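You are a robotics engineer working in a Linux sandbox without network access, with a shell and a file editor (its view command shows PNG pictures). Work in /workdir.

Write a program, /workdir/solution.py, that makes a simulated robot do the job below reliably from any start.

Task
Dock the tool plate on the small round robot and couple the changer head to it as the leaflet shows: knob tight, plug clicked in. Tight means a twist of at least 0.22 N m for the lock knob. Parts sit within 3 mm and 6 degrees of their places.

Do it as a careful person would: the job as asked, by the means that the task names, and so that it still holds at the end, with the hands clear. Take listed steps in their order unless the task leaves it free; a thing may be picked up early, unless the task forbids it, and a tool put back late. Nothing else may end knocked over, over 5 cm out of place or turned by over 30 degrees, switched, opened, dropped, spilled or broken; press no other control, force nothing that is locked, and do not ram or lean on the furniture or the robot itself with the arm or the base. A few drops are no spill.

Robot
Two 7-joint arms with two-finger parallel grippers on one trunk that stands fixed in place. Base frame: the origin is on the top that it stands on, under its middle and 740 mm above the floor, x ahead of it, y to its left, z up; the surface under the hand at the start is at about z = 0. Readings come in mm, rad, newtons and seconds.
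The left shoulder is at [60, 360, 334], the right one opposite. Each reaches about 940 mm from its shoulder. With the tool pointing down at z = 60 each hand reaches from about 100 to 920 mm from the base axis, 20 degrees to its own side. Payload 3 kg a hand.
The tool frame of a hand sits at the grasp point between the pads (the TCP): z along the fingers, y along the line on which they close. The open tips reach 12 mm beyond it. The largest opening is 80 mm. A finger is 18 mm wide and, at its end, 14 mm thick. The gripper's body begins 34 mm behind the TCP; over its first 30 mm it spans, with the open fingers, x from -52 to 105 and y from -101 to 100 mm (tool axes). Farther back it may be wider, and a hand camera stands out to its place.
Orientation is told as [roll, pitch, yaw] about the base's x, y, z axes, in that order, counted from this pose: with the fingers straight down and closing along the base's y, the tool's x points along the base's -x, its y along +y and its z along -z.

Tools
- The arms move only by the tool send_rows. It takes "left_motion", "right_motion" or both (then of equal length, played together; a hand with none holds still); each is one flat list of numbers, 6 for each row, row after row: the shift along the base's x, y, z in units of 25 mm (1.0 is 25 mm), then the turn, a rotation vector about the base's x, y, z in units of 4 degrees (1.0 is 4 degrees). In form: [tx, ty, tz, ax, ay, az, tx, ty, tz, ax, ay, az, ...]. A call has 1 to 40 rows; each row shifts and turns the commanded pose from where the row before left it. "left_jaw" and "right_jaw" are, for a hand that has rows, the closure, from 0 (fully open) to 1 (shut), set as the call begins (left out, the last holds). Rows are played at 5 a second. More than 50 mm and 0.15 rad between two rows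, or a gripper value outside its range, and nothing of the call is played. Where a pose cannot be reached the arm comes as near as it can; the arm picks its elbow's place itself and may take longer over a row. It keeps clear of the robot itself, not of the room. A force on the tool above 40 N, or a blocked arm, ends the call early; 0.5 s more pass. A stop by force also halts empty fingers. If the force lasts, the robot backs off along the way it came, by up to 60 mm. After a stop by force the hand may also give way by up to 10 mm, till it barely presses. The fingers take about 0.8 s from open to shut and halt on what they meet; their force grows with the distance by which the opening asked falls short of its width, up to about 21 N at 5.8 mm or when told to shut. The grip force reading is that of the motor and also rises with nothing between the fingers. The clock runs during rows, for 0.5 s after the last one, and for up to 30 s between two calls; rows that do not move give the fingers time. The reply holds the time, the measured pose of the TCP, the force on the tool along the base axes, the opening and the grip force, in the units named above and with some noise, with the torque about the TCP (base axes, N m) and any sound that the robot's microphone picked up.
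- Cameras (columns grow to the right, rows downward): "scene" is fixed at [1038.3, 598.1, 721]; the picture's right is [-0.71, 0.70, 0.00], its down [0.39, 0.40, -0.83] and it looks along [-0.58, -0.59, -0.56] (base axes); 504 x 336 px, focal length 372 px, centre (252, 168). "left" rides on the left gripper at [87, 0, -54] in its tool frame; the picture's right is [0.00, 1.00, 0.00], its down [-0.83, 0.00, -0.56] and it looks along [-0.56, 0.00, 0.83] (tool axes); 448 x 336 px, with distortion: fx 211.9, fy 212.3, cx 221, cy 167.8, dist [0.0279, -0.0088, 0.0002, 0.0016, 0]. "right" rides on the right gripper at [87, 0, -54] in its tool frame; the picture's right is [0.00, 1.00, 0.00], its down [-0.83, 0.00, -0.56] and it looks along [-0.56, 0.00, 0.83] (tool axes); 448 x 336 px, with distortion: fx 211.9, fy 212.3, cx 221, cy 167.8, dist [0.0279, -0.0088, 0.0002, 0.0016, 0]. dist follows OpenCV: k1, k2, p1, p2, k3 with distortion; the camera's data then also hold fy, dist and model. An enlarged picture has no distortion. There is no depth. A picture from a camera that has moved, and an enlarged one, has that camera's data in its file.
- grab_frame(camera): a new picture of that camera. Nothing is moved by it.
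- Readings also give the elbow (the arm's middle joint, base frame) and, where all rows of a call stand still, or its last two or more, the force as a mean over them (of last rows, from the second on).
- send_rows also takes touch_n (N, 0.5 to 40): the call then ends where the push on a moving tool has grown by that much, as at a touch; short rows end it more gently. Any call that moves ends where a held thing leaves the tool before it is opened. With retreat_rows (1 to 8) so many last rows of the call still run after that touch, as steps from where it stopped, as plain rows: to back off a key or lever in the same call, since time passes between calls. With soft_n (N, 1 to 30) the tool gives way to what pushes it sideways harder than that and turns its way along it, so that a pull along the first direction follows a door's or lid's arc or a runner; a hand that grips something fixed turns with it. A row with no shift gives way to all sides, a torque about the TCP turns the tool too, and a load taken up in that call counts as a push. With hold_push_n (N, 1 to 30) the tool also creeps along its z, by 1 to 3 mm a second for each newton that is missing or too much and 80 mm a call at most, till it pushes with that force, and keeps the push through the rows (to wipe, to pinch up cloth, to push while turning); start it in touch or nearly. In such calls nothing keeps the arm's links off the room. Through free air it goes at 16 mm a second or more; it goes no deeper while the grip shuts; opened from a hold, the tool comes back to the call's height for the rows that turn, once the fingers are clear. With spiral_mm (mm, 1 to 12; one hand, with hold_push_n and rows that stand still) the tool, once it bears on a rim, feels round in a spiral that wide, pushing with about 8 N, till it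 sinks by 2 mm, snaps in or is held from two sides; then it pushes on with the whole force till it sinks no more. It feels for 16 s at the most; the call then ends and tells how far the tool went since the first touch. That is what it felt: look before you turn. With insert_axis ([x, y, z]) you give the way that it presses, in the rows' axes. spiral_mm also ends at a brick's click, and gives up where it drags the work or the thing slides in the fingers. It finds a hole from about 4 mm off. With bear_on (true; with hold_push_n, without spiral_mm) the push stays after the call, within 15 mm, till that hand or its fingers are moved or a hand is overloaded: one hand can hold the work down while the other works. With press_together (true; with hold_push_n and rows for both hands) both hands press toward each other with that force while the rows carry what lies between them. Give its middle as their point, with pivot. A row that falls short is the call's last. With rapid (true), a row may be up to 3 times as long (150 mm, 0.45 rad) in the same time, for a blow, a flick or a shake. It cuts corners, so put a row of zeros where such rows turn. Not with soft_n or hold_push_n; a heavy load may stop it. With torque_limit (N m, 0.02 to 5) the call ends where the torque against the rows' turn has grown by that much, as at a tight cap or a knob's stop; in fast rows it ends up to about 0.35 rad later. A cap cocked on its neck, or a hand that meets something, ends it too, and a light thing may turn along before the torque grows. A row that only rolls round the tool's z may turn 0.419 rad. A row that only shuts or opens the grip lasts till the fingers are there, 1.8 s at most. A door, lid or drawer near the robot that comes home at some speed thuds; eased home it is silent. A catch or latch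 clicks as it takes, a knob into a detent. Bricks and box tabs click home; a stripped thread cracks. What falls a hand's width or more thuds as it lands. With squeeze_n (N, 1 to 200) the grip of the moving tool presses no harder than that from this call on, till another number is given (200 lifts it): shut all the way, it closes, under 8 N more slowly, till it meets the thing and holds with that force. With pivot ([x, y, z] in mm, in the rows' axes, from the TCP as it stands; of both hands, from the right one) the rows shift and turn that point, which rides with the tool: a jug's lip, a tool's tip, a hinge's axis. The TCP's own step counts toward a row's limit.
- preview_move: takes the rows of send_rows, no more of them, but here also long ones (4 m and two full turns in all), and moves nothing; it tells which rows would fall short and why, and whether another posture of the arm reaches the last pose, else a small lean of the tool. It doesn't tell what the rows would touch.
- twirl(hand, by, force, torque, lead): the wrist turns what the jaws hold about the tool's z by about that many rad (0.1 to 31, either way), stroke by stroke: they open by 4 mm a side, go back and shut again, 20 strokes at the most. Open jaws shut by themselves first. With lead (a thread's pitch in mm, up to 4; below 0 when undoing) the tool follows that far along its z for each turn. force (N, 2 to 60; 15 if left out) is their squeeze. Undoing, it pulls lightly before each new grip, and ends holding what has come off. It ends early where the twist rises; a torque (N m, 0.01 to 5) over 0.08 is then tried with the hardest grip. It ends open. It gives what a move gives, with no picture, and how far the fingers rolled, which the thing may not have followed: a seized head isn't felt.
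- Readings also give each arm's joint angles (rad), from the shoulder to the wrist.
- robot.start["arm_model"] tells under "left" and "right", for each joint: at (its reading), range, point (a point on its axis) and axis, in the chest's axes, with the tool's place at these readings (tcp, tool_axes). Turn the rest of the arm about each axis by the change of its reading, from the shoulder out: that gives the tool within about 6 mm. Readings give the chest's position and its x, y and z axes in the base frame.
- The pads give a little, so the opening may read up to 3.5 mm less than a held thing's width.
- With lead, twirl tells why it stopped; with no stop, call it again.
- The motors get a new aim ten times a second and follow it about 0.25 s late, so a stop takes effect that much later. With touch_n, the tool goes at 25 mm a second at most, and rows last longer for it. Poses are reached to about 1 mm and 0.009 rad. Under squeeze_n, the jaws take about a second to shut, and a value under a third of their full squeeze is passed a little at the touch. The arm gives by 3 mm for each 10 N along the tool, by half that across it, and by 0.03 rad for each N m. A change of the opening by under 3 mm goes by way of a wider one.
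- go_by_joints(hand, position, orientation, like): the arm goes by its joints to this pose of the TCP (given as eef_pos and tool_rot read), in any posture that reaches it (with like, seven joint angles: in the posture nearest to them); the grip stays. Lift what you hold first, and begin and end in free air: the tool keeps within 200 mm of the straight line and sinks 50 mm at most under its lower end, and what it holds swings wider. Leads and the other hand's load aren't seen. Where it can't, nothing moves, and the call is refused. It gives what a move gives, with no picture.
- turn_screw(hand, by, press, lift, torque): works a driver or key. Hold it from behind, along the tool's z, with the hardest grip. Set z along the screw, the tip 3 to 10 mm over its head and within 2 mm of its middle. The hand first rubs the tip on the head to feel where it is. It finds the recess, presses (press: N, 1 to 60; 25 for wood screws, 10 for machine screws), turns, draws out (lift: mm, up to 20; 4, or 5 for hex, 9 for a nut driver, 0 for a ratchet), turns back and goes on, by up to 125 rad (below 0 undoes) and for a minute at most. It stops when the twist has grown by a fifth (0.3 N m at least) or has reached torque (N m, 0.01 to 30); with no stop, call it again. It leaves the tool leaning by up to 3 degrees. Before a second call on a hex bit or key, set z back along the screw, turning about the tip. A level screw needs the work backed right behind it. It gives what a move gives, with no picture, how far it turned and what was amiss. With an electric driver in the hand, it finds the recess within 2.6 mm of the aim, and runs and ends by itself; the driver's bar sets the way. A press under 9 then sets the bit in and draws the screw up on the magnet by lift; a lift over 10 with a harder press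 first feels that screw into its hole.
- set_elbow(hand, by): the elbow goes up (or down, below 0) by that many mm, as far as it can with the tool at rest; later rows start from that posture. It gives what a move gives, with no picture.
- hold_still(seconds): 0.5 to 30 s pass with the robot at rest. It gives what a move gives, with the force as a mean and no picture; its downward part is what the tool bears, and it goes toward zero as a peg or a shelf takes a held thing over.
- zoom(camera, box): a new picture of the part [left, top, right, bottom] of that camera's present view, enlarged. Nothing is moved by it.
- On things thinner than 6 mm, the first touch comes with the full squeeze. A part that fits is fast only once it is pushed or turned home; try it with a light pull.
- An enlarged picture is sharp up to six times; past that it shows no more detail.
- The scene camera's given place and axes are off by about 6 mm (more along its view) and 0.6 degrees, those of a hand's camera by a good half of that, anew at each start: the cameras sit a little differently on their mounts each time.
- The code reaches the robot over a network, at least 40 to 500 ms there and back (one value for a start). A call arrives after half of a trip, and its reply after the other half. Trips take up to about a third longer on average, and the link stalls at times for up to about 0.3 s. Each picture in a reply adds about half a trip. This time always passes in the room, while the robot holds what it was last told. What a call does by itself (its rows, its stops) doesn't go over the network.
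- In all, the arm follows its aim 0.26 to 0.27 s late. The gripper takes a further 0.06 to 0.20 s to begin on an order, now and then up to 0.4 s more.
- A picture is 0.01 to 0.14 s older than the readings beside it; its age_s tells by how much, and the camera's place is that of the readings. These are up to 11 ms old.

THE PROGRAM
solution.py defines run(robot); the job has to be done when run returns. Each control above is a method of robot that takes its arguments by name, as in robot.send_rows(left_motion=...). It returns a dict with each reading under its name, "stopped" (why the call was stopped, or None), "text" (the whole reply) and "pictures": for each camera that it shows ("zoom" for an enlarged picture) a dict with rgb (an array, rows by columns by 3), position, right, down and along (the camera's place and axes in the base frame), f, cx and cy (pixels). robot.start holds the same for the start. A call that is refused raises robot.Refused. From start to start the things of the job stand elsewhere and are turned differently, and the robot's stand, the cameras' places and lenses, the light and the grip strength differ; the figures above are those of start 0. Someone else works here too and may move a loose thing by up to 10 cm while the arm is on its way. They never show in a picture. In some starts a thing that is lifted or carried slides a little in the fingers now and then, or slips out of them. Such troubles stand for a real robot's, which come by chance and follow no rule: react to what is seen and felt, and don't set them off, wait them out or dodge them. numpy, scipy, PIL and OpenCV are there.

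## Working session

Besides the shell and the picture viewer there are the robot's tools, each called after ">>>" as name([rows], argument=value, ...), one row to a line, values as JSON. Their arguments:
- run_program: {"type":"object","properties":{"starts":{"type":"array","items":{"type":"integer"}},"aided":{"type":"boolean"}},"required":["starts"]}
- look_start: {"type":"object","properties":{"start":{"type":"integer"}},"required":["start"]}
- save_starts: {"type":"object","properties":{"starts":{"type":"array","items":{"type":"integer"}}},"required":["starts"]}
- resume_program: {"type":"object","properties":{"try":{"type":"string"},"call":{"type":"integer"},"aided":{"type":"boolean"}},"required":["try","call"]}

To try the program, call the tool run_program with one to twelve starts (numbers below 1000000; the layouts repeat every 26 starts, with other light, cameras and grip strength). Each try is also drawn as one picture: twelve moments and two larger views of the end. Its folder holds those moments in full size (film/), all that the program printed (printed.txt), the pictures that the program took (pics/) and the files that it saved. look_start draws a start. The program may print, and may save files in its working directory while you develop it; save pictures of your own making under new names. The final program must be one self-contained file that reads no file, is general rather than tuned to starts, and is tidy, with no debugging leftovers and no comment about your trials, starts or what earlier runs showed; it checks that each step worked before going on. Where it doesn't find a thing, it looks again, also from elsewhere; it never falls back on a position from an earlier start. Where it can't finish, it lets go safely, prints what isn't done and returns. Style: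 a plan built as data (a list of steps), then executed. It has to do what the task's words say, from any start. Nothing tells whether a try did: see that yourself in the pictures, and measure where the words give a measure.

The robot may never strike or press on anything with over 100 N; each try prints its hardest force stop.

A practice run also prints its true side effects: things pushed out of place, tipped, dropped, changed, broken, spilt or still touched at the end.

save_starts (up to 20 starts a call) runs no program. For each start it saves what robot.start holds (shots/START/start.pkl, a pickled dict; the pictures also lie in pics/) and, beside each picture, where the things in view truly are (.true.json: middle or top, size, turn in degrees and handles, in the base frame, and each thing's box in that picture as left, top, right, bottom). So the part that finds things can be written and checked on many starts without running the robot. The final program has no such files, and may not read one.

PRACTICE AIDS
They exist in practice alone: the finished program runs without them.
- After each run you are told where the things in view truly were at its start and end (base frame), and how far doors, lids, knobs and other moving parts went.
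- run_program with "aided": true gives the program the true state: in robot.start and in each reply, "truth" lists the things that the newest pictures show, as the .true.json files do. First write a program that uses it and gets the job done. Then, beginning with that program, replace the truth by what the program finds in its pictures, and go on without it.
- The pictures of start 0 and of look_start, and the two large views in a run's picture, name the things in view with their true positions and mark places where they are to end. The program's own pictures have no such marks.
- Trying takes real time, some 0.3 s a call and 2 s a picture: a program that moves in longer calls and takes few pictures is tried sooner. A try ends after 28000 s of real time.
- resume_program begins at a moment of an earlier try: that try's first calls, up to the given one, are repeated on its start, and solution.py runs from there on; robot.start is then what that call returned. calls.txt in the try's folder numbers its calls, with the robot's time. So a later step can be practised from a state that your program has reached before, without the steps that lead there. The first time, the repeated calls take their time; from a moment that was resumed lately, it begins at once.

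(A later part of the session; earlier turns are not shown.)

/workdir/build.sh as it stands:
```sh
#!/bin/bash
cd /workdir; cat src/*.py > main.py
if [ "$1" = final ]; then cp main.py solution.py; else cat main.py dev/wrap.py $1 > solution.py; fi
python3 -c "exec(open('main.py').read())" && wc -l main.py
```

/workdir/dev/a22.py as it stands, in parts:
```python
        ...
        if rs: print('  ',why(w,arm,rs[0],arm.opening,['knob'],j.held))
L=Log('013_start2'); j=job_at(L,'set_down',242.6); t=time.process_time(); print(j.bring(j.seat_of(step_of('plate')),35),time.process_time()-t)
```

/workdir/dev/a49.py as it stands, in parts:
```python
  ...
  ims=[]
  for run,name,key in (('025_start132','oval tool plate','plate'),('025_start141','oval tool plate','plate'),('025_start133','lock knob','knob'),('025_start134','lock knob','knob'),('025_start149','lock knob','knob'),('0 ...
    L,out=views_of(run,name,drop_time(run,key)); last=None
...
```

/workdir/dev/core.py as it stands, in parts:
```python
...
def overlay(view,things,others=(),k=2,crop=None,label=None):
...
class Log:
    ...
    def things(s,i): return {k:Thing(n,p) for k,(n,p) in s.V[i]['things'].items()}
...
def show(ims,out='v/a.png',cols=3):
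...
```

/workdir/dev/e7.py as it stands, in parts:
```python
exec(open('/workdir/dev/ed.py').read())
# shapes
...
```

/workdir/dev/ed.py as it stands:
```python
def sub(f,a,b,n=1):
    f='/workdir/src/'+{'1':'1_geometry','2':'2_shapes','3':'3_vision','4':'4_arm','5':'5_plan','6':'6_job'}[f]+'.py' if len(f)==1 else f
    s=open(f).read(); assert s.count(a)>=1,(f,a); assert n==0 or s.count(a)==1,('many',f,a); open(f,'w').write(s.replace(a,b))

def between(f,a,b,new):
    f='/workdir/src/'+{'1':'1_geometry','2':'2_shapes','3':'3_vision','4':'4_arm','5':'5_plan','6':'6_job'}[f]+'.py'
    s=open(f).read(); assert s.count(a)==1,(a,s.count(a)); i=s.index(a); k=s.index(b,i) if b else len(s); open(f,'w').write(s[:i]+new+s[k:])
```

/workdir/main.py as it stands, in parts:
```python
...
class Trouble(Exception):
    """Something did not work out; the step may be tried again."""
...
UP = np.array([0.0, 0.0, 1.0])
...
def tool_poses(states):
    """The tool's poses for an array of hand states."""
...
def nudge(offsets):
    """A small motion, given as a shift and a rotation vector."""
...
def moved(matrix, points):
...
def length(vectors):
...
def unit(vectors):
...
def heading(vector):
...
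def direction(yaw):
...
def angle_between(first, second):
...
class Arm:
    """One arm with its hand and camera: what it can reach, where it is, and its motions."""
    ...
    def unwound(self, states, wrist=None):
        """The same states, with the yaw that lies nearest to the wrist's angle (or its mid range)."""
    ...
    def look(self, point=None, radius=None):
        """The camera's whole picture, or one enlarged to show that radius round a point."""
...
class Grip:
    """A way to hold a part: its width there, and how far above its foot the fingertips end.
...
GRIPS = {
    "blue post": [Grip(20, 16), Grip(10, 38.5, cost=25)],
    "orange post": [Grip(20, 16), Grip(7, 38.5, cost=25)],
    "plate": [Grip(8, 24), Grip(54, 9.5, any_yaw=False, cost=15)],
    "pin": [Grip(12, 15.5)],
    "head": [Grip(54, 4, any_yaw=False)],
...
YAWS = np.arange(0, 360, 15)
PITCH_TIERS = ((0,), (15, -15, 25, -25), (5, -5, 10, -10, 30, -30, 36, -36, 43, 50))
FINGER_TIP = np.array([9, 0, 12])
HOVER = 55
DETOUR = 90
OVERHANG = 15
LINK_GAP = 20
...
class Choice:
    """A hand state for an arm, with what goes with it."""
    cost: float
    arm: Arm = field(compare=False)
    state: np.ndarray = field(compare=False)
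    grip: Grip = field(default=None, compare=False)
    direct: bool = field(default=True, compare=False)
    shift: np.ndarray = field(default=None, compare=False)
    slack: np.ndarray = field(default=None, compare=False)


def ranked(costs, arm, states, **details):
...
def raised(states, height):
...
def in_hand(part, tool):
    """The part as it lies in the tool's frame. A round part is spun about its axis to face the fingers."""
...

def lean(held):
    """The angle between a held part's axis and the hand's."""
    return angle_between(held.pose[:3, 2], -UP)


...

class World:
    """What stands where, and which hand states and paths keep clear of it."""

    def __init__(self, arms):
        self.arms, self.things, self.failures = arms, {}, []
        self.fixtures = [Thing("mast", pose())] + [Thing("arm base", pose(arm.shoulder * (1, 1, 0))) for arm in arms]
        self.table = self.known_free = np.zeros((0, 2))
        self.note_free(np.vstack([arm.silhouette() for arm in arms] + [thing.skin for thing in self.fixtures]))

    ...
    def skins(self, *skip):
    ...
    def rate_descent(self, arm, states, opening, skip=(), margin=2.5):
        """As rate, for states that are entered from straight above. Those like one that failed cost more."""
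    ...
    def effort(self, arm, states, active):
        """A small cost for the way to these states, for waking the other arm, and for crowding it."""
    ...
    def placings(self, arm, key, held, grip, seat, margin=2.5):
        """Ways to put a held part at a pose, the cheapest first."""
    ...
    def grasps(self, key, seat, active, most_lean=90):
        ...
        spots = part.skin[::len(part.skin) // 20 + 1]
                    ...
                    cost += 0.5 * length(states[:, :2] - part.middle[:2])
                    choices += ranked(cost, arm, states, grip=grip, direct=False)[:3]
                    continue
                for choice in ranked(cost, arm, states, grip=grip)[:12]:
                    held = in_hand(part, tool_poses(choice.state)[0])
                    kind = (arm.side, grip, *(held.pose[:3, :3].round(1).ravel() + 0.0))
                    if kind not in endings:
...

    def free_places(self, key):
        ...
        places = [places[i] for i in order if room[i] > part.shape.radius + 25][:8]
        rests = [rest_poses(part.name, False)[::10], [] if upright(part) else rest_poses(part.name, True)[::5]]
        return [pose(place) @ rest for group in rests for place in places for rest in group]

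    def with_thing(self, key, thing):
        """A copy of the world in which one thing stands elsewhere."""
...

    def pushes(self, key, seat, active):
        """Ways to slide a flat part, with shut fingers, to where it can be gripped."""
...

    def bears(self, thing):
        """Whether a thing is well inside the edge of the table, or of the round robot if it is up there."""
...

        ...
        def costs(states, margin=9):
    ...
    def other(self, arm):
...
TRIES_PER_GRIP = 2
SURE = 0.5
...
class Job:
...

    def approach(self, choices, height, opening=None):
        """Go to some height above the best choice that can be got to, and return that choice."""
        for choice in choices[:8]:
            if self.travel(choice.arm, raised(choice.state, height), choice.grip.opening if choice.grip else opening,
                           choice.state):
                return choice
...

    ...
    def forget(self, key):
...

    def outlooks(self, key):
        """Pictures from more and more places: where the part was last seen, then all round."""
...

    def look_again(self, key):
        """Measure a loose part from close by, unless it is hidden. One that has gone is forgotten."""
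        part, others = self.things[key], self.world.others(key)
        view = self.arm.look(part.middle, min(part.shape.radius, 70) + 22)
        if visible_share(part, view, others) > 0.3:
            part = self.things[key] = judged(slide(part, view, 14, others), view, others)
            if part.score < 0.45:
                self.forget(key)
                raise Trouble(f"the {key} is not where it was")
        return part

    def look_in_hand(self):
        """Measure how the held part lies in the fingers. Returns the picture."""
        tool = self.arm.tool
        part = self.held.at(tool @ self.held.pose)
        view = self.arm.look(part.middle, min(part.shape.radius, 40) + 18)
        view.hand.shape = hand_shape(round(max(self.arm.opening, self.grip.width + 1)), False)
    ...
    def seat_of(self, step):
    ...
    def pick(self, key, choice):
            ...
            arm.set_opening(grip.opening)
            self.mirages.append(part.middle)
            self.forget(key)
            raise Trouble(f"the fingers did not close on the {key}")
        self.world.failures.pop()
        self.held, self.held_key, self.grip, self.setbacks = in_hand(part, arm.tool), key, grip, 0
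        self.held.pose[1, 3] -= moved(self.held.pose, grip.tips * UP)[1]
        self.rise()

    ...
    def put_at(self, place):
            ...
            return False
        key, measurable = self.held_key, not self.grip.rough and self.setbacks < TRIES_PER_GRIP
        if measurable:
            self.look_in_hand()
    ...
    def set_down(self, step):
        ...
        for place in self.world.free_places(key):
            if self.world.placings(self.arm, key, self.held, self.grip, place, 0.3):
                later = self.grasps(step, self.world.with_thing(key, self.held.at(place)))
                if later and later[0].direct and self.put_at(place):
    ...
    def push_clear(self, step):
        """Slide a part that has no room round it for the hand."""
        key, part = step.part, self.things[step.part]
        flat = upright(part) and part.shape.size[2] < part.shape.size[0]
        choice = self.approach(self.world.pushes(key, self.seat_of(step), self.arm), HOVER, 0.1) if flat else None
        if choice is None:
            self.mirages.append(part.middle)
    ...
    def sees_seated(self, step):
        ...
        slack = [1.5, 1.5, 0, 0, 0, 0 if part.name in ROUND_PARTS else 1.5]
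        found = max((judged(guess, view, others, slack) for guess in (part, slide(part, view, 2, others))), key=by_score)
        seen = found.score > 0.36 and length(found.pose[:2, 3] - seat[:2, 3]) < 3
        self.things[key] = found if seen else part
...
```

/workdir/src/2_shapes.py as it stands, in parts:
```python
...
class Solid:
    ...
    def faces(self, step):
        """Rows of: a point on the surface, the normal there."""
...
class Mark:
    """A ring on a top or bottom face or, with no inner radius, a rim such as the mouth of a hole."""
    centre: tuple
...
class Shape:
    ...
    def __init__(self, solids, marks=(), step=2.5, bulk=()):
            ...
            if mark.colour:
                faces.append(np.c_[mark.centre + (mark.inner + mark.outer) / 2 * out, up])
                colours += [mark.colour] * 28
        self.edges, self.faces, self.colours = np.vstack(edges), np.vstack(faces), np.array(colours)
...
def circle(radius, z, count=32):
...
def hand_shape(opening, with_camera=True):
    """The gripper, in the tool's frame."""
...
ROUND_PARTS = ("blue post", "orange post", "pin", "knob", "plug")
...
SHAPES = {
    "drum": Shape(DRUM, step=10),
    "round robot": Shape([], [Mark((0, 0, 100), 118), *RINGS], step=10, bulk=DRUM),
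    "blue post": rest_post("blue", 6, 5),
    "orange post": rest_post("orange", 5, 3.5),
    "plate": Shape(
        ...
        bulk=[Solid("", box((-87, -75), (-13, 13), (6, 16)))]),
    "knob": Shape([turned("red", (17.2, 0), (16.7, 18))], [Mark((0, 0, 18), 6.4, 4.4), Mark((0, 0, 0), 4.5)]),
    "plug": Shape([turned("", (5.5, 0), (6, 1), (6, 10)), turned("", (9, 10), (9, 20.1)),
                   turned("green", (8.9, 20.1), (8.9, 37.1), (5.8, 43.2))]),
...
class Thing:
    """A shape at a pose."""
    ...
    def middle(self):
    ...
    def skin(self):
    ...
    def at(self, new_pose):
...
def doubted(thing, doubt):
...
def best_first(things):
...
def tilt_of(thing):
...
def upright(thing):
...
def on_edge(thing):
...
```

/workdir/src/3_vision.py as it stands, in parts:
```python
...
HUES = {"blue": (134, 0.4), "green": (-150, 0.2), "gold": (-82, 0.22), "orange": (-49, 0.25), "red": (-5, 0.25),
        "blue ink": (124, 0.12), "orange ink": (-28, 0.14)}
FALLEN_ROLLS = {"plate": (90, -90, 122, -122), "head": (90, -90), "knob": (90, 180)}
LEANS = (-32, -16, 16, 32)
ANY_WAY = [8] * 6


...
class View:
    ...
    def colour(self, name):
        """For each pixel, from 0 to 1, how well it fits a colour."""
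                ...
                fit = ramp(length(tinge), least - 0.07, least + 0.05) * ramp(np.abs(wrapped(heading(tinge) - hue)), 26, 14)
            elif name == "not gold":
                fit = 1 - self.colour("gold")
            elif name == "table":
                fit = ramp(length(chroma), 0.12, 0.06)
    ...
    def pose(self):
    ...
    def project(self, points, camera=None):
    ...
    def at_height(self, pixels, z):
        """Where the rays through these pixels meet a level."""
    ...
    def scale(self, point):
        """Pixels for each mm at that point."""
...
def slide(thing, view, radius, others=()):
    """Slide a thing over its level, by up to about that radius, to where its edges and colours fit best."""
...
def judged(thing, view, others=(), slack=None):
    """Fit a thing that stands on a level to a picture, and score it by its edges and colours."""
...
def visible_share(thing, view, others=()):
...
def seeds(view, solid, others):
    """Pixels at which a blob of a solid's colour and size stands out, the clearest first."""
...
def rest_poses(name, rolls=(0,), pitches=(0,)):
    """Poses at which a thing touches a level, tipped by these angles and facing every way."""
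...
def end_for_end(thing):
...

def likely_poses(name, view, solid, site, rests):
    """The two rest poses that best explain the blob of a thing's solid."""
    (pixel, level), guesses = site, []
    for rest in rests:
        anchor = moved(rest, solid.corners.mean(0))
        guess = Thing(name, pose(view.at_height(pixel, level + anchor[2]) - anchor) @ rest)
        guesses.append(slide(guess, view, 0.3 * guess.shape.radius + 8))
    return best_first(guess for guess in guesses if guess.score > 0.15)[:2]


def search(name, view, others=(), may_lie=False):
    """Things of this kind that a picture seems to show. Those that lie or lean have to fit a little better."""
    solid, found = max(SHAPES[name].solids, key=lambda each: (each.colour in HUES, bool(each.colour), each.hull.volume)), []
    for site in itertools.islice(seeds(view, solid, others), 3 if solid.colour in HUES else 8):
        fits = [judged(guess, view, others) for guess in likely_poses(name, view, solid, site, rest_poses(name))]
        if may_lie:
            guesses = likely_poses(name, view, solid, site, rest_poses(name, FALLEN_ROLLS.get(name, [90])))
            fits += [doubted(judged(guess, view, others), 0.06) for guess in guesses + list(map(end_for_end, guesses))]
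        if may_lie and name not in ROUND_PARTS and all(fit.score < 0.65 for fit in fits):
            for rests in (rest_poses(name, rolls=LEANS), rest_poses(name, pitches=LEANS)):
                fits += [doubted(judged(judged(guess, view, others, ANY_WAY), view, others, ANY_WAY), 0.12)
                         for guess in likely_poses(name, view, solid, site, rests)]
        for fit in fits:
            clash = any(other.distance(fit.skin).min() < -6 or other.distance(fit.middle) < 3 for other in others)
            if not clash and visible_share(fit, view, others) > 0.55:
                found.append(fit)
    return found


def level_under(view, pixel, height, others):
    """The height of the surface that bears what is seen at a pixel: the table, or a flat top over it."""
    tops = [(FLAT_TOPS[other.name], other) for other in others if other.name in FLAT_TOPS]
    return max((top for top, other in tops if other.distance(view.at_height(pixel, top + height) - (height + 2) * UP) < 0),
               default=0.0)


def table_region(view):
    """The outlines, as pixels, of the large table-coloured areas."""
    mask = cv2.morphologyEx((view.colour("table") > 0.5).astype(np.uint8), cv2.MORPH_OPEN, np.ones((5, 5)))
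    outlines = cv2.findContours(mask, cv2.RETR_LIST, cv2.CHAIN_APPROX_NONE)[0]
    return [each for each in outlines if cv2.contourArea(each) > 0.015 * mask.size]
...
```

View /workdir/v/a.png

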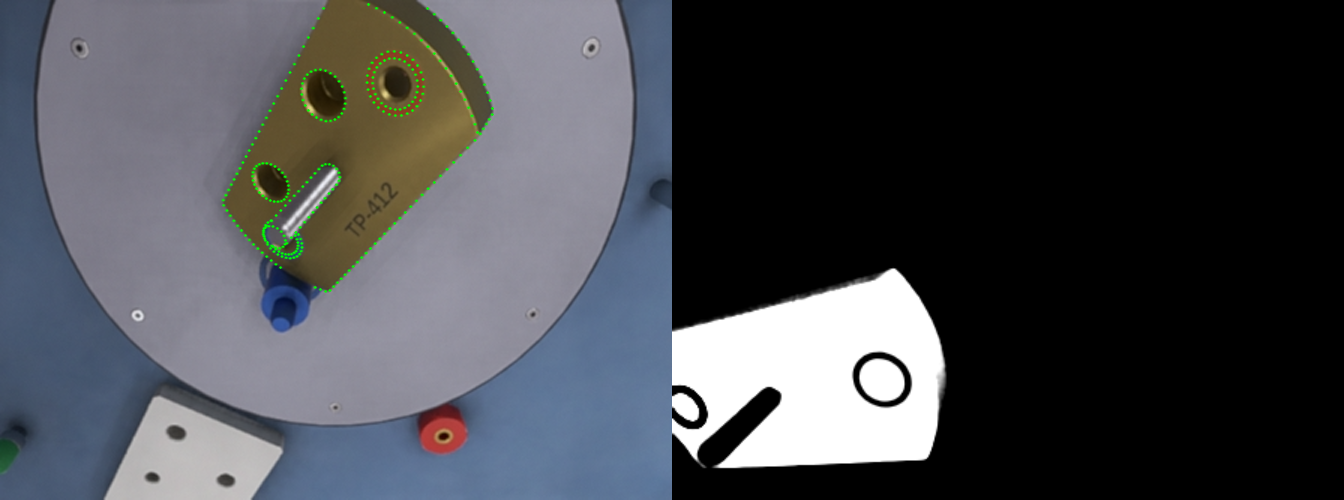

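```bash
cd /workdir && cat > dev/e8.py <<'EOF'
exec(open('/workdir/dev/ed.py').read())
sub('2','''[Mark((0, 0, 18), 6.4, 4.4), Mark((0, 0, 0), 4.5)]),''','''
                  [Mark((0, 0, 18), 6.4, 4.4, "not red"), Mark((0, 0, 0), 4.5, colour="not gold")]),''')
sub('2','''(16.7, 18))], \n''','''(16.7, 18))],\n''')
sub('2','''                faces.append(np.c_[mark.centre + (mark.inner + mark.outer) / 2 * out, up])
''','''                radius = (mark.inner + mark.outer) / 2 if mark.inner else mark.outer + 1
                faces.append(np.c_[mark.centre + radius * out, up])
''')
sub('2','''a rim such as the mouth of a hole."""''','''the mouth of a hole and the colour round it."""''')
sub('3','''            elif name == "not gold":
                fit = 1 - self.colour("gold")
''','''            elif name.startswith("not "):
                fit = 1 - self.colour(name[4:])
''')
between('3','def likely_poses(','def level_under(','''def likely_poses(name, view, solid, site, rests):
    """The two rest poses that best explain the blob of a thing's solid."""
    (pixel, level), guesses = site, []
    for rest in rests:
        anchor = moved(rest, solid.corners.mean(0))
        guess = Thing(name, pose(view.at_height(pixel, level + anchor[2]) - anchor) @ rest)
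        guesses.append(slide(guess, view, 0.3 * guess.shape.radius + 8))
    return best_first(guess for guess in guesses if guess.score > 0.15)[:2]


def judged_leaning(thing, view, others):
    """As judged, for a thing whose height and tilt are known only roughly."""
    for _ in range(4):
        thing = judged(thing, view, others, [8] * 6)
    return thing


def search(name, view, others=(), may_lie=False):
    """Things of this kind that a picture seems to show. Those that lie or lean have to fit a little better."""
    shape, found = SHAPES[name], []
    solid = max(shape.solids, key=lambda each: (each.colour in HUES, bool(each.colour), each.hull.volume))
    large_others = [other for other in others if other.shape.radius > 0.6 * shape.radius]
    for site in itertools.islice(seeds(view, solid, large_others), 3 if solid.colour in HUES else 8):
        fits = [judged(guess, view, others) for guess in likely_poses(name, view, solid, site, rest_poses(name))]
        if may_lie:
            guesses = likely_poses(name, view, solid, site, rest_poses(name, FALLEN_ROLLS.get(name, [90])))
            fits += [doubted(judged(guess, view, others), 0.06) for guess in guesses + list(map(end_for_end, guesses))]
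        if may_lie and name not in ROUND_PARTS and all(fit.score < 0.65 for fit in fits):
            for rests in (rest_poses(name, rolls=LEANS), rest_poses(name, pitches=LEANS)):
                fits += [doubted(judged_leaning(guess, view, others), 0.12)
                         for guess in likely_poses(name, view, solid, site, rests)]
        for fit in fits:
            clash = any(other.distance(fit.skin).min() < -6 or other.distance(fit.middle) < 3 for other in others)
            if not clash and visible_share(fit, view, others) > 0.55:
                found.append(fit)
    return found


def refound(thing, view, radius, others, slack=None):
    """As judged, for a thing that may have shifted by up to that radius."""
    return max((judged(guess, view, others, slack) for guess in (thing, slide(thing, view, radius, others))), key=by_score)


''')
sub('3','''ANY_WAY = [8] * 6
''','')
# planning
between('5','def lean(held):','class World:','''def gripped(part, tool, grip):
    """As in_hand, once the fingers have drawn the part to their middle and squared it with their pads."""
    held = in_hand(part, tool)
    spot, skew = moved(held.pose, grip.tips * UP), 0 if grip.rough else np.degrees(np.arcsin(held.pose[1, 2]))
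    hinge = unit(np.cross((0, 1, 0), held.pose[:3, 2]))
    return held.at(nudge(np.r_[spot * (1, 0, 1), skew * hinge]) @ pose(-spot) @ held.pose)


def lean(held):
    """The angle between a held part's axis and the hand's."""
    return angle_between(held.pose[:3, 2], -UP)


def grips_on(part):
    if upright(part) or part.name not in ROUND_PARTS:
        return [] if on_edge(part) else GRIPS[part.name]
    rough = [Grip(np.ptp(part.shape.corners @ pose(roll=skew)[:3, 1]), part.shape.middle[2], rough=True, skew=skew,
                  cost=DETOUR + 20) for skew in range(-75, 91, 15)]
    return GRIPS[part.name][:1] + rough


def grasp_states(part, grip, pitches):
    """Hand states from which the fingers close on a part, and nothing else of the hand touches it."""
    axis = part.pose[:3, 2]
    if grip.any_yaw and abs(axis[2]) > 0.95:
        yaws = YAWS
    else:
        yaws = heading(axis if grip.any_yaw else part.pose[:3, 0]) + grip.skew + np.array([0, 180])
    states = np.array([[0, 0, 0, yaw, pitch] for yaw in yaws for pitch in pitches], float)
    turns = tool_poses(states)[:, :3, :3]
    along, down = (np.abs(vector @ turns) @ FINGER_TIP for vector in (axis, UP))
    states[:, :3] = part.middle if grip.rough else moved(part.pose, (grip.tips + along)[:, None] * UP)
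    states[:, 2] = np.maximum(states[:, 2], part.skin[:, 2].min() + down + 2)
    usable = hand_shape(round(grip.opening)).distance((part.skin - states[:, None, :3]) @ turns).min(1) > 2
    if grip.rough:
        aside = direction(yaws[0]) * min(np.ptp(part.skin @ direction(yaws[0])) / 2 - 4, 11)
        return np.vstack([states[usable] + np.r_[side * aside, 0, 0] for side in (0, 1, -1)])
    if axis[2] < -0.95:
        return states[usable & np.isin(states[:, 4], TUMBLING_PITCHES)]
    return states[usable & (-turns[:, :, 2] @ axis > -0.02)]


def set_down_rolls(part):
    """By how much a part may be tipped when it is set down, the best first. The knob rights itself from a tilt."""
    if upright(part) or part.name not in ROUND_PARTS:
        return [0]
    return [0, 20, 35, 50, 90, 110, 180] if part.name == "knob" else [0, 90]


''')
sub('5','''FINGER_TIP = np''','''TUMBLING_PITCHES = (-25, 43, 50)
FINGER_TIP = np''')
sub('5','''                    held = in_hand(part, tool_poses(choice.state)[0])
''','''                    held = gripped(part, tool_poses(choice.state)[0], grip)
''')
sub('5','''        rests = [rest_poses(part.name, False)[::10], [] if upright(part) else rest_poses(part.name, True)[::5]]
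        return [pose(place) @ rest for group in rests for place in places for rest in group]
''','''        return [pose(place) @ rest for roll in set_down_rolls(part) for place in places
                for rest in rest_poses(part.name, [roll])[::5 if roll else 10]]
''')
between('5','    def pushes(self','    def bears(self','''    def slides(self, key, seat, active):
        """For each way to slide a part: its direction, and the distances after which it can be gripped, with costs."""
        part, points = self.things[key], self.skins(key)
        for forward in (direction(heading(part.pose[:3, 0]) + turn) for turn in (90, -90, 180)):
            ends = []
            for distance in (35, 55, 80, 110, 140):
                there = part.at(pose(distance * forward) @ part.pose)
                if there.distance(points).min() < min(12, part.distance(points).min() - 2) or not self.bears(there):
                    break
                grasps = self.with_thing(key, there).grasps(key, seat, active)
                ends += [(grasp.cost + 0.1 * distance, distance) for grasp in grasps[:1]]
            yield forward, sorted(ends)[:3]

    def topples(self, key):
        """As slides, for the one way to tip a part that is on edge back onto its foot, if there is room for that."""
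        part = self.things[key]
        forward, foot = direction(heading(-part.pose[:3, 2])), part.skin[:, 2].min()
        runs = (part.skin - part.middle) @ forward
        place = part.middle + (runs.max() + part.shape.size[1] / 2) * forward
        there = part.at(pose((*place[:2], foot), heading(part.pose[:3, 0])))
        if there.distance(self.skins(key)).min() > 0 and self.bears(there):
            yield forward, [(0, np.ptp(runs[part.skin[:, 2] > foot + TOPPLING_HEIGHT]) + 18)]

    def pushes(self, key, seat, active):
        """Ways to push a flat part till it can be gripped. One on edge is pushed high up, either side of its stud."""
        part, choices = self.things[key], []
        height, opening = (TOPPLING_HEIGHT, 30) if on_edge(part) else (3, 0.1)
        level = part.skin[:, 2].min() + height
        for forward, ends in self.topples(key) if on_edge(part) else self.slides(key, seat, active):
            behind = part.middle + ((part.skin[part.skin[:, 2] > level] - part.middle) @ forward).min() * forward
            for arm, gap in itertools.product(self.arms if ends else (), (17, 23, 30)):
                states = arm.unwound([[*(behind - gap * forward), heading(forward) + yaw, pitch]
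                                      for yaw in (0, 90, 180, 270) for pitch in range(-28, 50, 7)])
                states[:, 2] = level + np.abs(tool_poses(states)[:, 2, :3]) @ FINGER_TIP
                cost = self.rate_descent(arm, states, opening) + self.effort(arm, states, active) + 0.2 * np.abs(states[:, 4])
                states, cost = states[np.isfinite(cost)], cost[np.isfinite(cost)]
                for end_cost, distance in ends if len(states) else ():
                    shift = (distance + gap - 14) * forward
                    way_cost = np.max([self.rate_descent(arm, states + np.r_[share * shift, 0, 0], opening, [key])
                                       for share in (0.33, 0.67, 1)], axis=0)
                    choices += ranked(cost + way_cost + end_cost, arm, states, opening=opening, shift=shift,
                                      slack=(gap - 12) * forward)
        return sorted(choices)

''')
sub('5','''HOVER = 55
''','''HOVER = 55
TOPPLING_HEIGHT = 35
''')
sub('5','''    grip: Grip = field(default=None, compare=False)
''','''    opening: float = field(default=None, compare=False)
    grip: Grip = field(default=None, compare=False)
''')
sub('5','''ranked(cost, arm, states, grip=grip, direct=False)''','''ranked(cost, arm, states, opening=grip.opening, grip=grip, direct=False)''')
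sub('5','''ranked(cost, arm, states, grip=grip)''','''ranked(cost, arm, states, opening=grip.opening, grip=grip)''')
# job
sub('6','''    def approach(self, choices, height, opening=None):''','''    def approach(self, choices, height):''')
sub('6','''raised(choice.state, height), choice.grip.opening if choice.grip else opening,
                           choice.state):''','''raised(choice.state, height), choice.opening, choice.state):''')
between('6','    def look_again(self','    def look_in_hand(self','''    def look_again(self, key):
        """Measure a loose part from close by, unless it is hidden. One that has gone is forgotten."""
        part, others = self.things[key], self.world.others(key)
        view = self.arm.look(part.middle, min(part.shape.radius, 70) + 22)
        if visible_share(part, view, others) > 0.3:
            part = self.things[key] = refound(part, view, 14, others)
            reverse = refound(end_for_end(part), view, 5, others) if on_edge(part) else part
            if reverse.score > max(part.score + 0.08, SURE):
                self.things[key] = reverse
                raise Trouble(f"the {key} lies the other way round")
            if part.score < 0.45:
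                self.dismiss(key)
                raise Trouble(f"the {key} is not where it was")
        return part

''')
sub('6','''    def outlooks(self, key):''','''    def dismiss(self, key):
        """Forget a part, and trust sightings at that place less."""
        self.mirages.append(self.things[key].middle)
        self.forget(key)

    def outlooks(self, key):''')
sub('6','''            self.mirages.append(part.middle)
            self.forget(key)
''','''            self.dismiss(key)
''',0)
sub('6','''        self.held, self.held_key, self.grip, self.setbacks = in_hand(part, arm.tool), key, grip, 0
        self.held.pose[1, 3] -= moved(self.held.pose, grip.tips * UP)[1]
''','''        self.held, self.held_key, self.grip, self.setbacks = gripped(part, arm.tool, grip), key, grip, 0
''')
sub('6','''        key, measurable = self.held_key, not self.grip.rough and self.setbacks < TRIES_PER_GRIP
''','''        tipped = 0.1 < abs(place[2, 2]) < 0.99
        key, measurable = self.held_key, not (self.grip.rough or tipped) and self.setbacks < TRIES_PER_GRIP
''')
sub('6','''            if self.world.placings(self.arm, key, self.held, self.grip, place, 0.3):
                later''','''            if len(fallbacks) < 32 and self.world.placings(self.arm, key, self.held, self.grip, place, 0.3):
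                later''')
sub('6','''        """Slide a part that has no room round it for the hand."""
        key, part = step.part, self.things[step.part]
        flat = upright(part) and part.shape.size[2] < part.shape.size[0]
        choice = self.approach(self.world.pushes(key, self.seat_of(step), self.arm), HOVER, 0.1) if flat else None
''','''        """Push a part that cannot be gripped where, or as, it lies."""
        key, part = step.part, self.things[step.part]
        pushable = part.name not in ROUND_PARTS or (part.name == "knob" and not on_edge(part))
        choice = self.approach(self.world.pushes(key, self.seat_of(step), self.arm), HOVER) if pushable else None
''')
sub('6','''        found = max((judged(guess, view, others, slack) for guess in (part, slide(part, view, 2, others))), key=by_score)
''','''        found = refound(part, view, 2, others, slack)
''')
EOF
python3 dev/e8.py && ./build.sh && python3 dev/a53.py | cut -c1-200
```

```text
2145 main.py
132 50 [([294.0, -203.0, 17.0], 122)] 3.0s ['plate@[275.0, -220.0, 27.0] t0 s0.16', 'plate@[264.0, -218.0, 27.0] t0 s0.15', 'plate@[289.0, -213.0, 18.0] t122 s-0.04', 'plate@[289.0, -212.0, 18.0] t122
132 53 [([294.0, -203.0, 17.0], 122)] 2.4s ['plate@[294.0, -204.0, 18.0] t122 s0.78', 'plate@[294.0, -204.0, 18.0] t122 s0.78', 'plate@[282.0, -205.0, 27.0] t0 s0.17', 'plate@[289.0, -193.0, 27.0] t0 
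132 57 [([294.0, -203.0, 17.0], 122)] 7.8s ['plate@[293.0, -208.0, 18.0] t122 s0.35', 'plate@[291.0, -194.0, 18.0] t122 s0.27', 'plate@[279.0, -213.0, 27.0] t0 s0.25', 'plate@[279.0, -212.0, 27.0] t0 
141 36 [([444.0, -160.0, 149.0], 30)] 6.4s ['plate@[444.0, -160.0, 150.0] t30 s0.76', 'plate@[443.0, -164.0, 153.0] t24 s0.33', 'plate@[428.0, -169.0, 118.0] t122 s0.10', 'plate@[427.0, -170.0, 118.0]
141 37 [([444.0, -160.0, 149.0], 30)] 5.6s ['plate@[443.0, -170.0, 129.0] t16 s0.31', 'plate@[445.0, -167.0, 145.0] t17 s0.23', 'plate@[455.0, -188.0, 118.0] t122 s-0.01', 'plate@[455.0, -188.0, 118.0
141 38 [([444.0, -160.0, 149.0], 30)] 6.4s ['plate@[444.0, -159.0, 150.0] t30 s0.76', 'plate@[442.0, -165.0, 149.0] t16 s0.26', 'plate@[421.0, -163.0, 118.0] t122 s0.22', 'plate@[424.0, -165.0, 118.0]
134 68 [([164.0, -158.0, 9.0], 180)] 0.7s ['knob@[164.0, -157.0, 9.0] t180 s0.80', 'knob@[164.0, -157.0, 9.0] t180 s0.80', 'knob@[168.0, -153.0, 17.0] t90 s0.37', 'knob@[164.0, -157.0, 9.0] t0 s0.35']
134 70 [([164.0, -158.0, 9.0], 180)] 0.6s ['knob@[164.0, -158.0, 9.0] t180 s0.64', 'knob@[164.0, -158.0, 9.0] t180 s0.63', 'knob@[158.0, -156.0, 17.0] t90 s0.18', 'knob@[163.0, -158.0, 9.0] t0 s0.17']
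149 153 [([380.0, -85.0, 109.0], 180)] 0.7s ['knob@[379.0, -85.0, 109.0] t180 s0.79', 'knob@[379.0, -85.0, 109.0] t180 s0.79', 'knob@[384.0, -92.0, 117.0] t90 s0.53', 'knob@[383.0, -92.0, 117.0] t90 s
149 154 [([380.0, -85.0, 109.0], 180)] 0.6s ['knob@[380.0, -85.0, 109.0] t180 s0.61', 'knob@[380.0, -85.0, 109.0] t180 s0.61', 'knob@[381.0, -77.0, 117.0] t90 s0.27', 'knob@[380.0, -85.0, 109.0] t0 s0
133 56 [([557.0, -125.0, 118.0], 90)] 0.9s ['knob@[556.0, -125.0, 117.0] t90 s0.66', 'knob@[557.0, -125.0, 117.0] t90 s0.64', 'knob@[556.0, -125.0, 117.0] t90 s0.64', 'knob@[557.0, -125.0, 117.0] t90 
133 57 [([557.0, -125.0, 118.0], 90)] 0.0s []
133 58 [([557.0, -125.0, 118.0], 90)] 0.7s ['knob@[557.0, -125.0, 117.0] t90 s0.67', 'knob@[557.0, -125.0, 117.0] t90 s0.67', 'knob@[556.0, -125.0, 117.0] t90 s0.54', 'knob@[557.0, -124.0, 117.0] t90 
```

```bash
cd /workdir && cat > dev/a55.py <<'EOF'
exec(open('/workdir/dev/core.py').read())
def b2(x): return '%s t%.0f s%.2f'%(x.middle.round().tolist(),tilt_of(x),x.score)
bad=0;n=0;S=[];M=[];SV=[]
for run in sorted(glob.glob('runs/022_*')+glob.glob('runs/025_*')):
    L=Log(run[5:]); F=World([Arm(L.r,s,dict(L.r.start)) for s in('left','right')]).fixtures; best=0
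    for i,V in enumerate(L.V):
        tr=[x for x in V['truth'] or [] if 'knob' in x['name']]; T=L.things(i)
        if V['tag'].endswith('prepare/survey') and tr:
            v=L.view(i); v.camera.mount=L.V[-1]['mount'] if L.V[-1]['cam']==V['cam'] else [x for x in L.V if x['cam']==V['cam']][-1]['mount']
            f=best_first(search('knob',v,[t for k,t in L.things(len(L.V)-1).items() if k in('round robot','leaflet')]+F))
            best=max([best]+[x.score for x in f[:1]])
        if not V['tag'].endswith('look_again'): continue
        v=L.view(i)
        for k,t in T.items():
            if k.startswith('pin') or 'post' in k or k in('plug','knob'):
                if length(v.project(t.middle)-v.size/2)<90 and length(t.middle-v.eye)<190 and [s for s in L.L['snaps'] if s['name']=='look_again' and s['args'][0]==k and np.allclose(s['things'][k][1],t.pose)]:
                    O=[o for kk,o in T.items() if kk!=k]+F
                    if k=='knob' and upright(t) and tr and tr[0]['tilt']==0 and length(t.middle-tr[0]['centre'])<10:
                        f=best_first(search('knob',v,O,True)); r=refound(t,v,14,O); S.append(r.score); n+=1
                        if not f or not upright(f[0]): print('WRONG',run,i,[b2(x) for x in f[:3]])
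                        else: M.append(f[0].score-max([x.score for x in f if not upright(x)],default=0))
                    if on_edge(t) and '133' not in run:
                        r=refound(t,v,14,O); q=refound(end_for_end(r),v,5,O); SV.append((run[-3:],i,k,round(r.score,2),round(q.score,2)))
    print(run[-3:],'%.2f'%best,end='; ')
print('\nknob close',n,np.sort(S)[:5].round(2),'margins',np.sort(M)[:6].round(2))
print(len(SV),[x for x in SV if x[4]>x[3]-0.03 or x[3]<0.5]); print(np.percentile([x[3]-x[4] for x in SV],[10,50,90]))
EOF
python3 dev/a55.py
```

```text
t33 0.81; t67 0.94; t69 0.87; t79 0.90; t80 0.85; t82 0.89; t83 0.81; t87 0.82; t88 0.91; t89 0.95; t90 0.86; t91 0.89; 130 0.94; 132 0.89; 133 0.90; 134 0.89; 136 0.81; 137 0.88; 139 0.81; 141 0.87; 142 0.81; 144 0.87; WRONG runs/025_start146 64 []
WRONG runs/025_start146 65 []
146 0.80; 149 0.81; 
knob close 54 [0.54 0.57 0.58 0.59 0.6 ] margins [0.25 0.27 0.28 0.29 0.3  0.31]
99 [('137', 59, 'pin 2', np.float32(0.79), np.float32(0.89)), ('139', 70, 'pin 2', np.float32(0.78), np.float32(0.77)), ('142', 63, 'pin 2', np.float32(0.92), np.float32(0.94)), ('142', 78, 'pin 2', np.float32(0.9), np.float32(0.92)), ('149', 125, 'pin 1', np.float32(0.74), np.float32(0.89)), ('149', 126, 'pin 1', np.float32(0.73), np.float32(0.92)), ('149', 128, 'pin 1', np.float32(0.75), np.float32(0.76)), ('149', 129, 'pin 1', np.float32(0.67), np.float32(0.82)), ('149', 228, 'knob', 0.08, 0.19)]
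[0.05000001 0.25       0.55200001]
```

```bash
cd /workdir && cat > dev/a56.py <<'EOF'
exec(open('/workdir/dev/core.py').read())
ims=[]
for run,i,k in (('149',125,'pin 1'),('149',126,'pin 1'),('149',129,'pin 1'),('142',63,'pin 2'),('139',70,'pin 2'),('146',64,'knob'),('146',65,'knob'),('142',78,'pin 2')):
    L=Log('025_start'+run); T=L.things(i); v=L.view(i); O=[o for kk,o in T.items() if kk!=k]
    r=refound(T[k],v,14,O); ims.append(overlay(v,[r],O,k=1,crop=150,label='%s %d'%(run,i)))
    print(run,i,[(x['centre'],x['tilt']) for x in L.V[i]['truth'] if k[:3] in x['name']],'end',[(x['centre'],x['tilt']) for x in L.V[-1]['truth'] if k[:3] in x['name']])
show(ims,cols=4)
EOF
python3 dev/a56.py; grep -E "pick pin 1|set_down pin 1|lean|look_again pin@" runs/025_start149/dev.txt | awk '$1>600 && $1<1000' | cut -c1-140 | head -14
```

```text
149 125 [([273.0, -39.0, 18.0], 0), ([275.0, 19.0, 6.0], 90)] end [([445.0, -171.0, 146.0], 0), ([445.0, -130.0, 146.0], 180)]
149 126 [([273.0, -39.0, 18.0], 0), ([275.0, 19.0, 6.0], 90)] end [([445.0, -171.0, 146.0], 0), ([445.0, -130.0, 146.0], 180)]
149 129 [([273.0, -39.0, 18.0], 0), ([156.0, -150.0, 6.0], 90)] end [([445.0, -171.0, 146.0], 0), ([445.0, -130.0, 146.0], 180)]
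142 63 [([421.0, -95.0, 146.0], 0), ([564.0, 170.0, 6.0], 90)] end [([420.0, -95.0, 146.0], 0), ([380.0, -96.0, 146.0], 0)]
139 70 [([395.0, -79.0, 146.0], 0), ([141.0, 134.0, 6.0], 90)] end [([396.0, -79.0, 146.0], 0), ([396.0, -120.0, 146.0], 0)]
146 64 [([488.0, -146.0, 109.0], 0)] end [([401.0, -80.0, 175.0], 0)]
146 65 [([488.0, -146.0, 109.0], 0)] end [([401.0, -80.0, 175.0], 0)]
142 78 [([421.0, -95.0, 146.0], 0), ([563.0, 171.0, 6.0], 90)] end [([420.0, -95.0, 146.0], 0), ([380.0, -96.0, 146.0], 0)]
 984.0     pick pin 1 left c106 [282.0, 18.0, 15.0, -3.0, 5.0] w12 dFalse
 984.0      => look_again pin@[257.4, 20.7, 6.0] y-5.4 t90.0 s0.74 cpu 0.1
 988.2      => look_again pin@[259.4, 20.5, 6.0] y-5.6 t90.0 s0.73 cpu 0.1
 992.7     set_down pin 1
 998.2      => look_in_hand pin@[25.8, -0.3, 11.4] y180.0 t95.9 s0.53 lean 84.1 cpu 0.9
```

View /workdir/v/a.png

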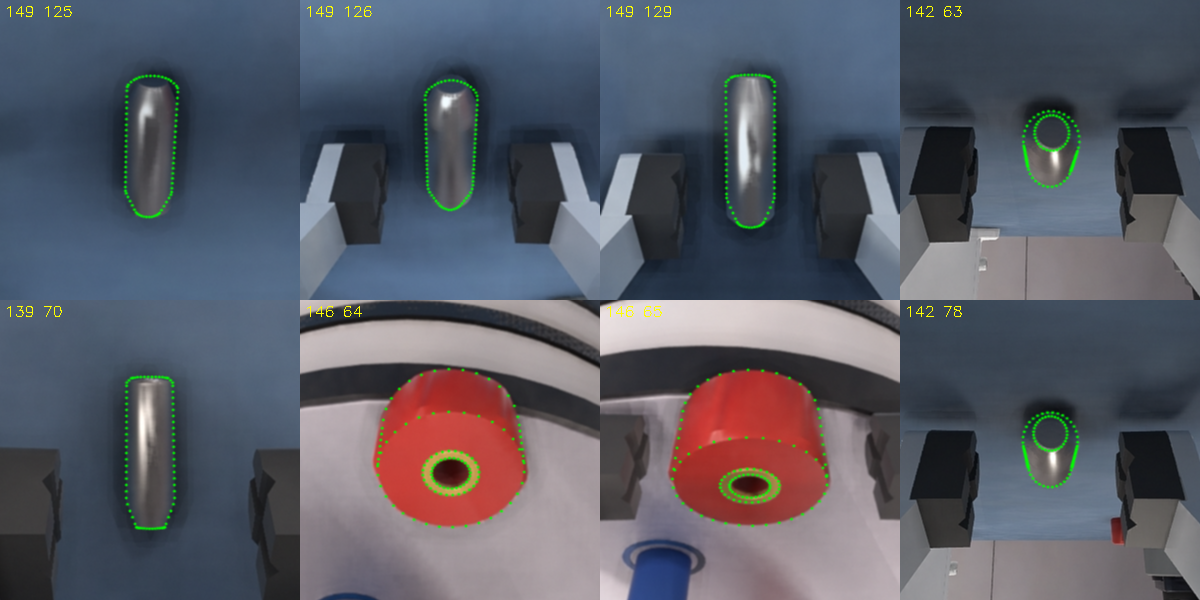

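```bash
cd /workdir && cat > dev/a57.py <<'EOF'
exec(open('/workdir/dev/core.py').read())
D=[]
for run in sorted(glob.glob('runs/01[3-7]_*')+glob.glob('runs/02[245]_*')):
    try: L=Log(run[5:])
    except Exception as e: continue
    last={}
    for V in L.V:
        for x in V['truth'] or []:
            if x['centre'][2]>105 and x.get('tilt',0)>150: last[x['name']]=x['centre']
    if last: print(run,'UPSIDE',last)
    if 'things' not in L.V[0]: continue
    for i,V in enumerate(L.V):
        if not V['tag'].endswith(('inspect','look_again')) or V['cam']=='scene': continue
        for x in V['truth'] or []:
            if 'pin' in x['name'] and 80<x.get('tilt',0)<100:
                v=L.view(i); c=np.array(x['centre'],float)
                if length(v.project(c)-v.size/2)<110 and length(c-v.eye)<260:
                    D.append((run[5:],i,V['tag'].split('/')[-1],c,x['yaw']))
pickle.dump(D,open('dev/pins.pkl','wb')); print(len(D),len({(d[0],tuple((d[3]/6).round())) for d in D})); print(D[0]); print([x for x in V['truth'] if 'pin' in x['name']][:1])
EOF
python3 dev/a57.py
```

```text
runs/025_start149 UPSIDE {'guide pin': [445.0, -130.0, 146.0], 'lock knob': [380.0, -85.0, 109.0]}
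52 16
('013_start11', 37, 'inspect', array([ 248., -203.,    6.]), 18.0)
[{'name': 'guide pin', 'centre': [445.0, -171.0, 146.0], 'size': [12.0, 12.0, 36.0], 'yaw': 42.0, 'tilt': 0, 'foot_top_z': [128.0, 164.0]}]
```

```bash
cd /workdir && cat > dev/a58.py <<'EOF'
exec(open('/workdir/dev/core.py').read())
D=pickle.load(open('dev/pins.pkl','rb')); Ls={}; out=[]; prev=None
for run,i,tag,c,yaw in D:
    if run not in Ls: Ls={run:Log(run)}
    L=Ls[run]; v=L.view(i); O=[t for k,t in L.things(i).items() if not (k.startswith('pin') and length(t.middle-c)<40)]
    G=[Thing('pin',pose(c)@pose(yaw=y,roll=90)@pose(-18*UP)) for y in range(0,360,6)]
    G=[judged(g,v,O) for g in best_first(slide(g,v,3) for g in G)[:8]]; a=max(G,key=by_score)
    for _ in range(2): a=refound(a,v,5,O); b=refound(refound(end_for_end(a),v,5,O),v,5,O); a,b=best_first([a,b])
    f=best_first(search('pin',v,O,True))[:1]
    key=(run,tuple((c/6).round()))
    if key!=prev: print('\n',run[2:],c,end=': '); prev=key
    print('%s%d h%.0f %.2f/%.2f(%s)'%(tag[0],i,heading(a.pose[:3,2]),a.score,b.score,'%s%.2f'%('ok' if f[0].pose[:3,2]@a.pose[:3,2]>.9 else 'XX',f[0].score) if f else '-'),end=' ')
    out.append((run,i,a.pose,b.pose))
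pickle.dump(out,open('dev/pins2.pkl','wb'))
EOF
python3 dev/a58.py
```

```text
 3_start11 [ 248. -203.    6.]: i37 h108 0.88/0.64(ok0.82) 
 3_start11 [ 222. -126.    6.]: i38 h109 0.82/0.65(ok0.74) l39 h111 0.64/0.55(ok0.58) l40 h109 0.95/0.67(ok0.89) 
 3_start2 [334. 370.   6.]: i50 h120 0.71/0.54(XX0.44) l51 h120 0.57/0.53(ok0.43) l52 h116 0.57/0.36(ok0.36) 
 7_start81 [774.  48.   6.]: i46 h-147 0.82/0.70(ok0.68) l47 h-147 0.87/0.68(ok0.81) l48 h33 0.92/0.91(ok0.86) 
 4_start112 [563.  52.   6.]: i37 h-40 0.74/0.60(ok0.64) l38 h-37 0.89/0.60(ok0.83) l39 h-37 0.89/0.62(ok0.83) 
 4_start112 [599. 207.   6.]: i42 h-57 0.65/0.57(ok0.83) l43 h119 0.70/0.65(ok0.53) l44 h-63 0.65/0.56(ok0.30) i47 h-63 0.62/0.46(ok0.55) l48 h-60 0.61/0.56(ok0.62) l49 h-60 0.94/0.64(ok0.63) 
 5_start137 [227.  97.   6.]: i58 h71 0.82/0.63(XX0.49) l59 h71 0.88/0.82(ok0.46) l60 h-109 0.68/0.62(XX0.27) i64 h71 0.77/0.66(XX0.40) 
 5_start139 [442.  32.   6.]: i52 h97 0.69/0.59(XX0.54) l53 h97 0.60/0.55(XX0.34) l54 h97 0.60/0.50(XX0.38) 
 5_start139 [227. -28.   6.]: i64 h-105 0.84/0.70(XX0.59) l65 h-108 0.49/0.44(XX0.49) l66 h-105 0.77/0.61(XX0.57) 
 5_start139 [141. 134.   6.]: i69 h-180 0.61/0.60(ok0.51) l70 h1 0.78/0.77(ok0.72) l71 h1 0.73/0.68(ok0.70) 
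 5_start142 [542.   7.   6.]: i56 h-104 0.67/0.58(XX0.52) l57 h-104 0.86/0.73(XX0.45) l58 h-106 0.69/0.49(XX0.32) 
 5_start142 [564. 170.   6.]: i61 h-4 0.86/0.54(ok0.80) l62 h-4 0.83/0.70(ok0.77) l63 h176 0.92/0.92(ok0.86) 
 5_start142 [726. 155.   6.]: i73 h-15 0.90/0.71(ok0.84) l74 h-11 0.62/0.49(ok0.75) l75 h-15 0.96/0.67(ok0.69) 
 5_start142 [563. 171.   6.]: l77 h-0 0.81/0.67(ok0.44) l78 h180 0.91/0.89(ok0.77) 
 5_start142 [620. 156.   6.]: i114 h-140 0.87/0.61(ok0.81) l115 h-140 0.88/0.66(ok0.58) l116 h-140 0.90/0.63(XX0.40) 
 5_start149 [275.  19.   6.]: i67 h175 0.61/0.52(ok0.55) i124 h174 0.69/0.62(XX0.50) l125 h174 0.88/0.73(XX0.63) l126 h175 0.93/0.73(XX0.56) 
 5_start149 [ 156. -150.    6.]: l128 h-180 0.77/0.75(ok0.49) l129 h-180 0.82/0.67(XX0.37) 
```

```bash
cd /workdir && cat > dev/a59.py <<'EOF'
exec(open('/workdir/dev/core.py').read())
D=pickle.load(open('dev/pins.pkl','rb')); P=pickle.load(open('dev/pins2.pkl','rb')); Ls={}; prev=None; C=[]
from collections import defaultdict
grp=defaultdict(list)
for d,p in zip(D,P): grp[(d[0],tuple((d[3]/6).round()))].append(p[2][:3,2])
for (run,i,tag,c,yaw),p in zip(D,P):
    if run not in Ls: Ls={run:Log(run)}
    L=Ls[run]; v=L.view(i); O=[t for k,t in L.things(i).items() if not (k.startswith('pin') and length(t.middle-c)<40)]
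    key=(run,tuple((c/6).round())); ax=unit(np.sum(grp[key],0))
    if tag=='inspect': f=best_first(search('pin',v,O,True))[0]
    else: f=min([t for k,t in L.things(i).items() if k.startswith('pin')],key=lambda t:length(t.middle-c))
    C.append((v,O,f,ax,tag,run,i,c))
pickle.dump(C,open('dev/pins3.pkl','wb'))
EOF
sed -i 's/pickle.dump(C,.*//' dev/a59.py; cat >> dev/a59.py <<'EOF'
def both_ways(thing,view,others,n,wig):
    pair=[thing,end_for_end(thing)]
    for _ in range(n):
        pair=[refound(g,view,5,others) for g in pair]
        if wig: pair=[max([g,refound(end_for_end(o),view,3,others)],key=by_score) for g,o in zip(pair,pair[::-1])]
    return pair
for n,wig in ((1,0),(2,0),(2,1),(3,1)):
    R=[];t0=time.time()
    for v,O,f,ax,tag,run,i,c in C:
        if not on_edge(f) or length(f.middle-c)>12: continue
        a,b=both_ways(f,v,O,n,wig); s=np.sign(a.pose[:3,2]@ax); R.append((round(float(s*(a.score-b.score)),2),tag[0],run[-3:],i))
    print(n,wig,'%.1f'%((time.time()-t0)/len(R)),len(R),'med',np.median([r[0] for r in R]),[r for r in sorted(R) if r[0]<0.04])
EOF
python3 dev/a59.py
```

```text
1 0 0.4 50 med 0.135 [(-0.08, 'i', '139', 64), (-0.06, 'l', '137', 60), (-0.04, 'i', 'rt2', 50), (-0.02, 'i', '149', 124), (-0.02, 'l', '142', 63), (-0.01, 'i', '142', 56), (-0.01, 'l', 't81', 48), (0.01, 'l', '139', 70), (0.01, 'l', '149', 128), (0.02, 'i', '139', 52), (0.03, 'i', '139', 69), (0.03, 'l', '112', 44), (0.03, 'l', 'rt2', 52)]
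2 0 0.5 50 med 0.14500000000000002 [(-0.09, 'i', '139', 64), (-0.06, 'l', '137', 60), (-0.02, 'l', '142', 63), (-0.01, 'l', 't81', 48), (0.0, 'i', '139', 52), (0.01, 'i', '149', 124), (0.01, 'l', '149', 128), (0.02, 'i', '142', 56), (0.02, 'l', '139', 70), (0.03, 'l', 'rt2', 51)]
2 1 1.2 50 med 0.13 [(-0.08, 'i', '139', 64), (-0.06, 'l', '137', 60), (-0.02, 'l', '142', 63), (-0.02, 'l', '142', 78), (-0.01, 'l', 't81', 48), (0.0, 'i', '139', 69), (0.01, 'i', '139', 52), (0.01, 'i', '149', 124), (0.01, 'l', '139', 70), (0.01, 'l', '149', 128), (0.03, 'i', '142', 56), (0.03, 'l', '139', 66), (0.03, 'l', 'rt2', 51)]
3 1 1.6 50 med 0.13 [(-0.08, 'i', '139', 64), (-0.04, 'l', '137', 60), (-0.02, 'l', '142', 63), (-0.02, 'l', '142', 78), (-0.01, 'l', 't81', 48), (0.0, 'i', '139', 52), (0.0, 'i', '139', 69), (0.01, 'i', '149', 124), (0.01, 'l', '139', 70), (0.01, 'l', '149', 128), (0.02, 'l', '139', 65), (0.03, 'l', '139', 66)]
```

```bash
cd /workdir && cat > dev/a60.py <<'EOF'
exec(open('/workdir/dev/core.py').read())
P={(p[0],p[1]):p for p in pickle.load(open('dev/pins2.pkl','rb'))}; ims=[]
for run,i in (('025_start139',64),('025_start139',52),('025_start139',69),('025_start149',124),('025_start142',56),('013_start2',50),('025_start139',65),('025_start139',66),('025_start149',128),('025_start137',58)):
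    L=Log(run); v=L.view(i); t=Thing('pin',P[run,i][2]); c=v.project(t.middle); s=v.scale(t.middle)
    im=cv2.getRectSubPix(v.rgb[...,::-1].astype(np.uint8),(int(54*s),)*2,(float(c[0]),float(c[1]))); im=cv2.resize(im,(260,260),interpolation=cv2.INTER_CUBIC)
    u=(v.project(moved(t.pose,(0,0,41)))-c)*260/(54*s)+130; cv2.circle(im,tuple(u.astype(int).tolist()),2,(0,255,0),-1); cv2.putText(im,'%s %d'%(run[-3:],i),(4,16),0,.5,(0,255,255),1); ims.append(im)
show(ims,cols=5)
EOF
python3 dev/a60.py
```

```text
(no output)
```

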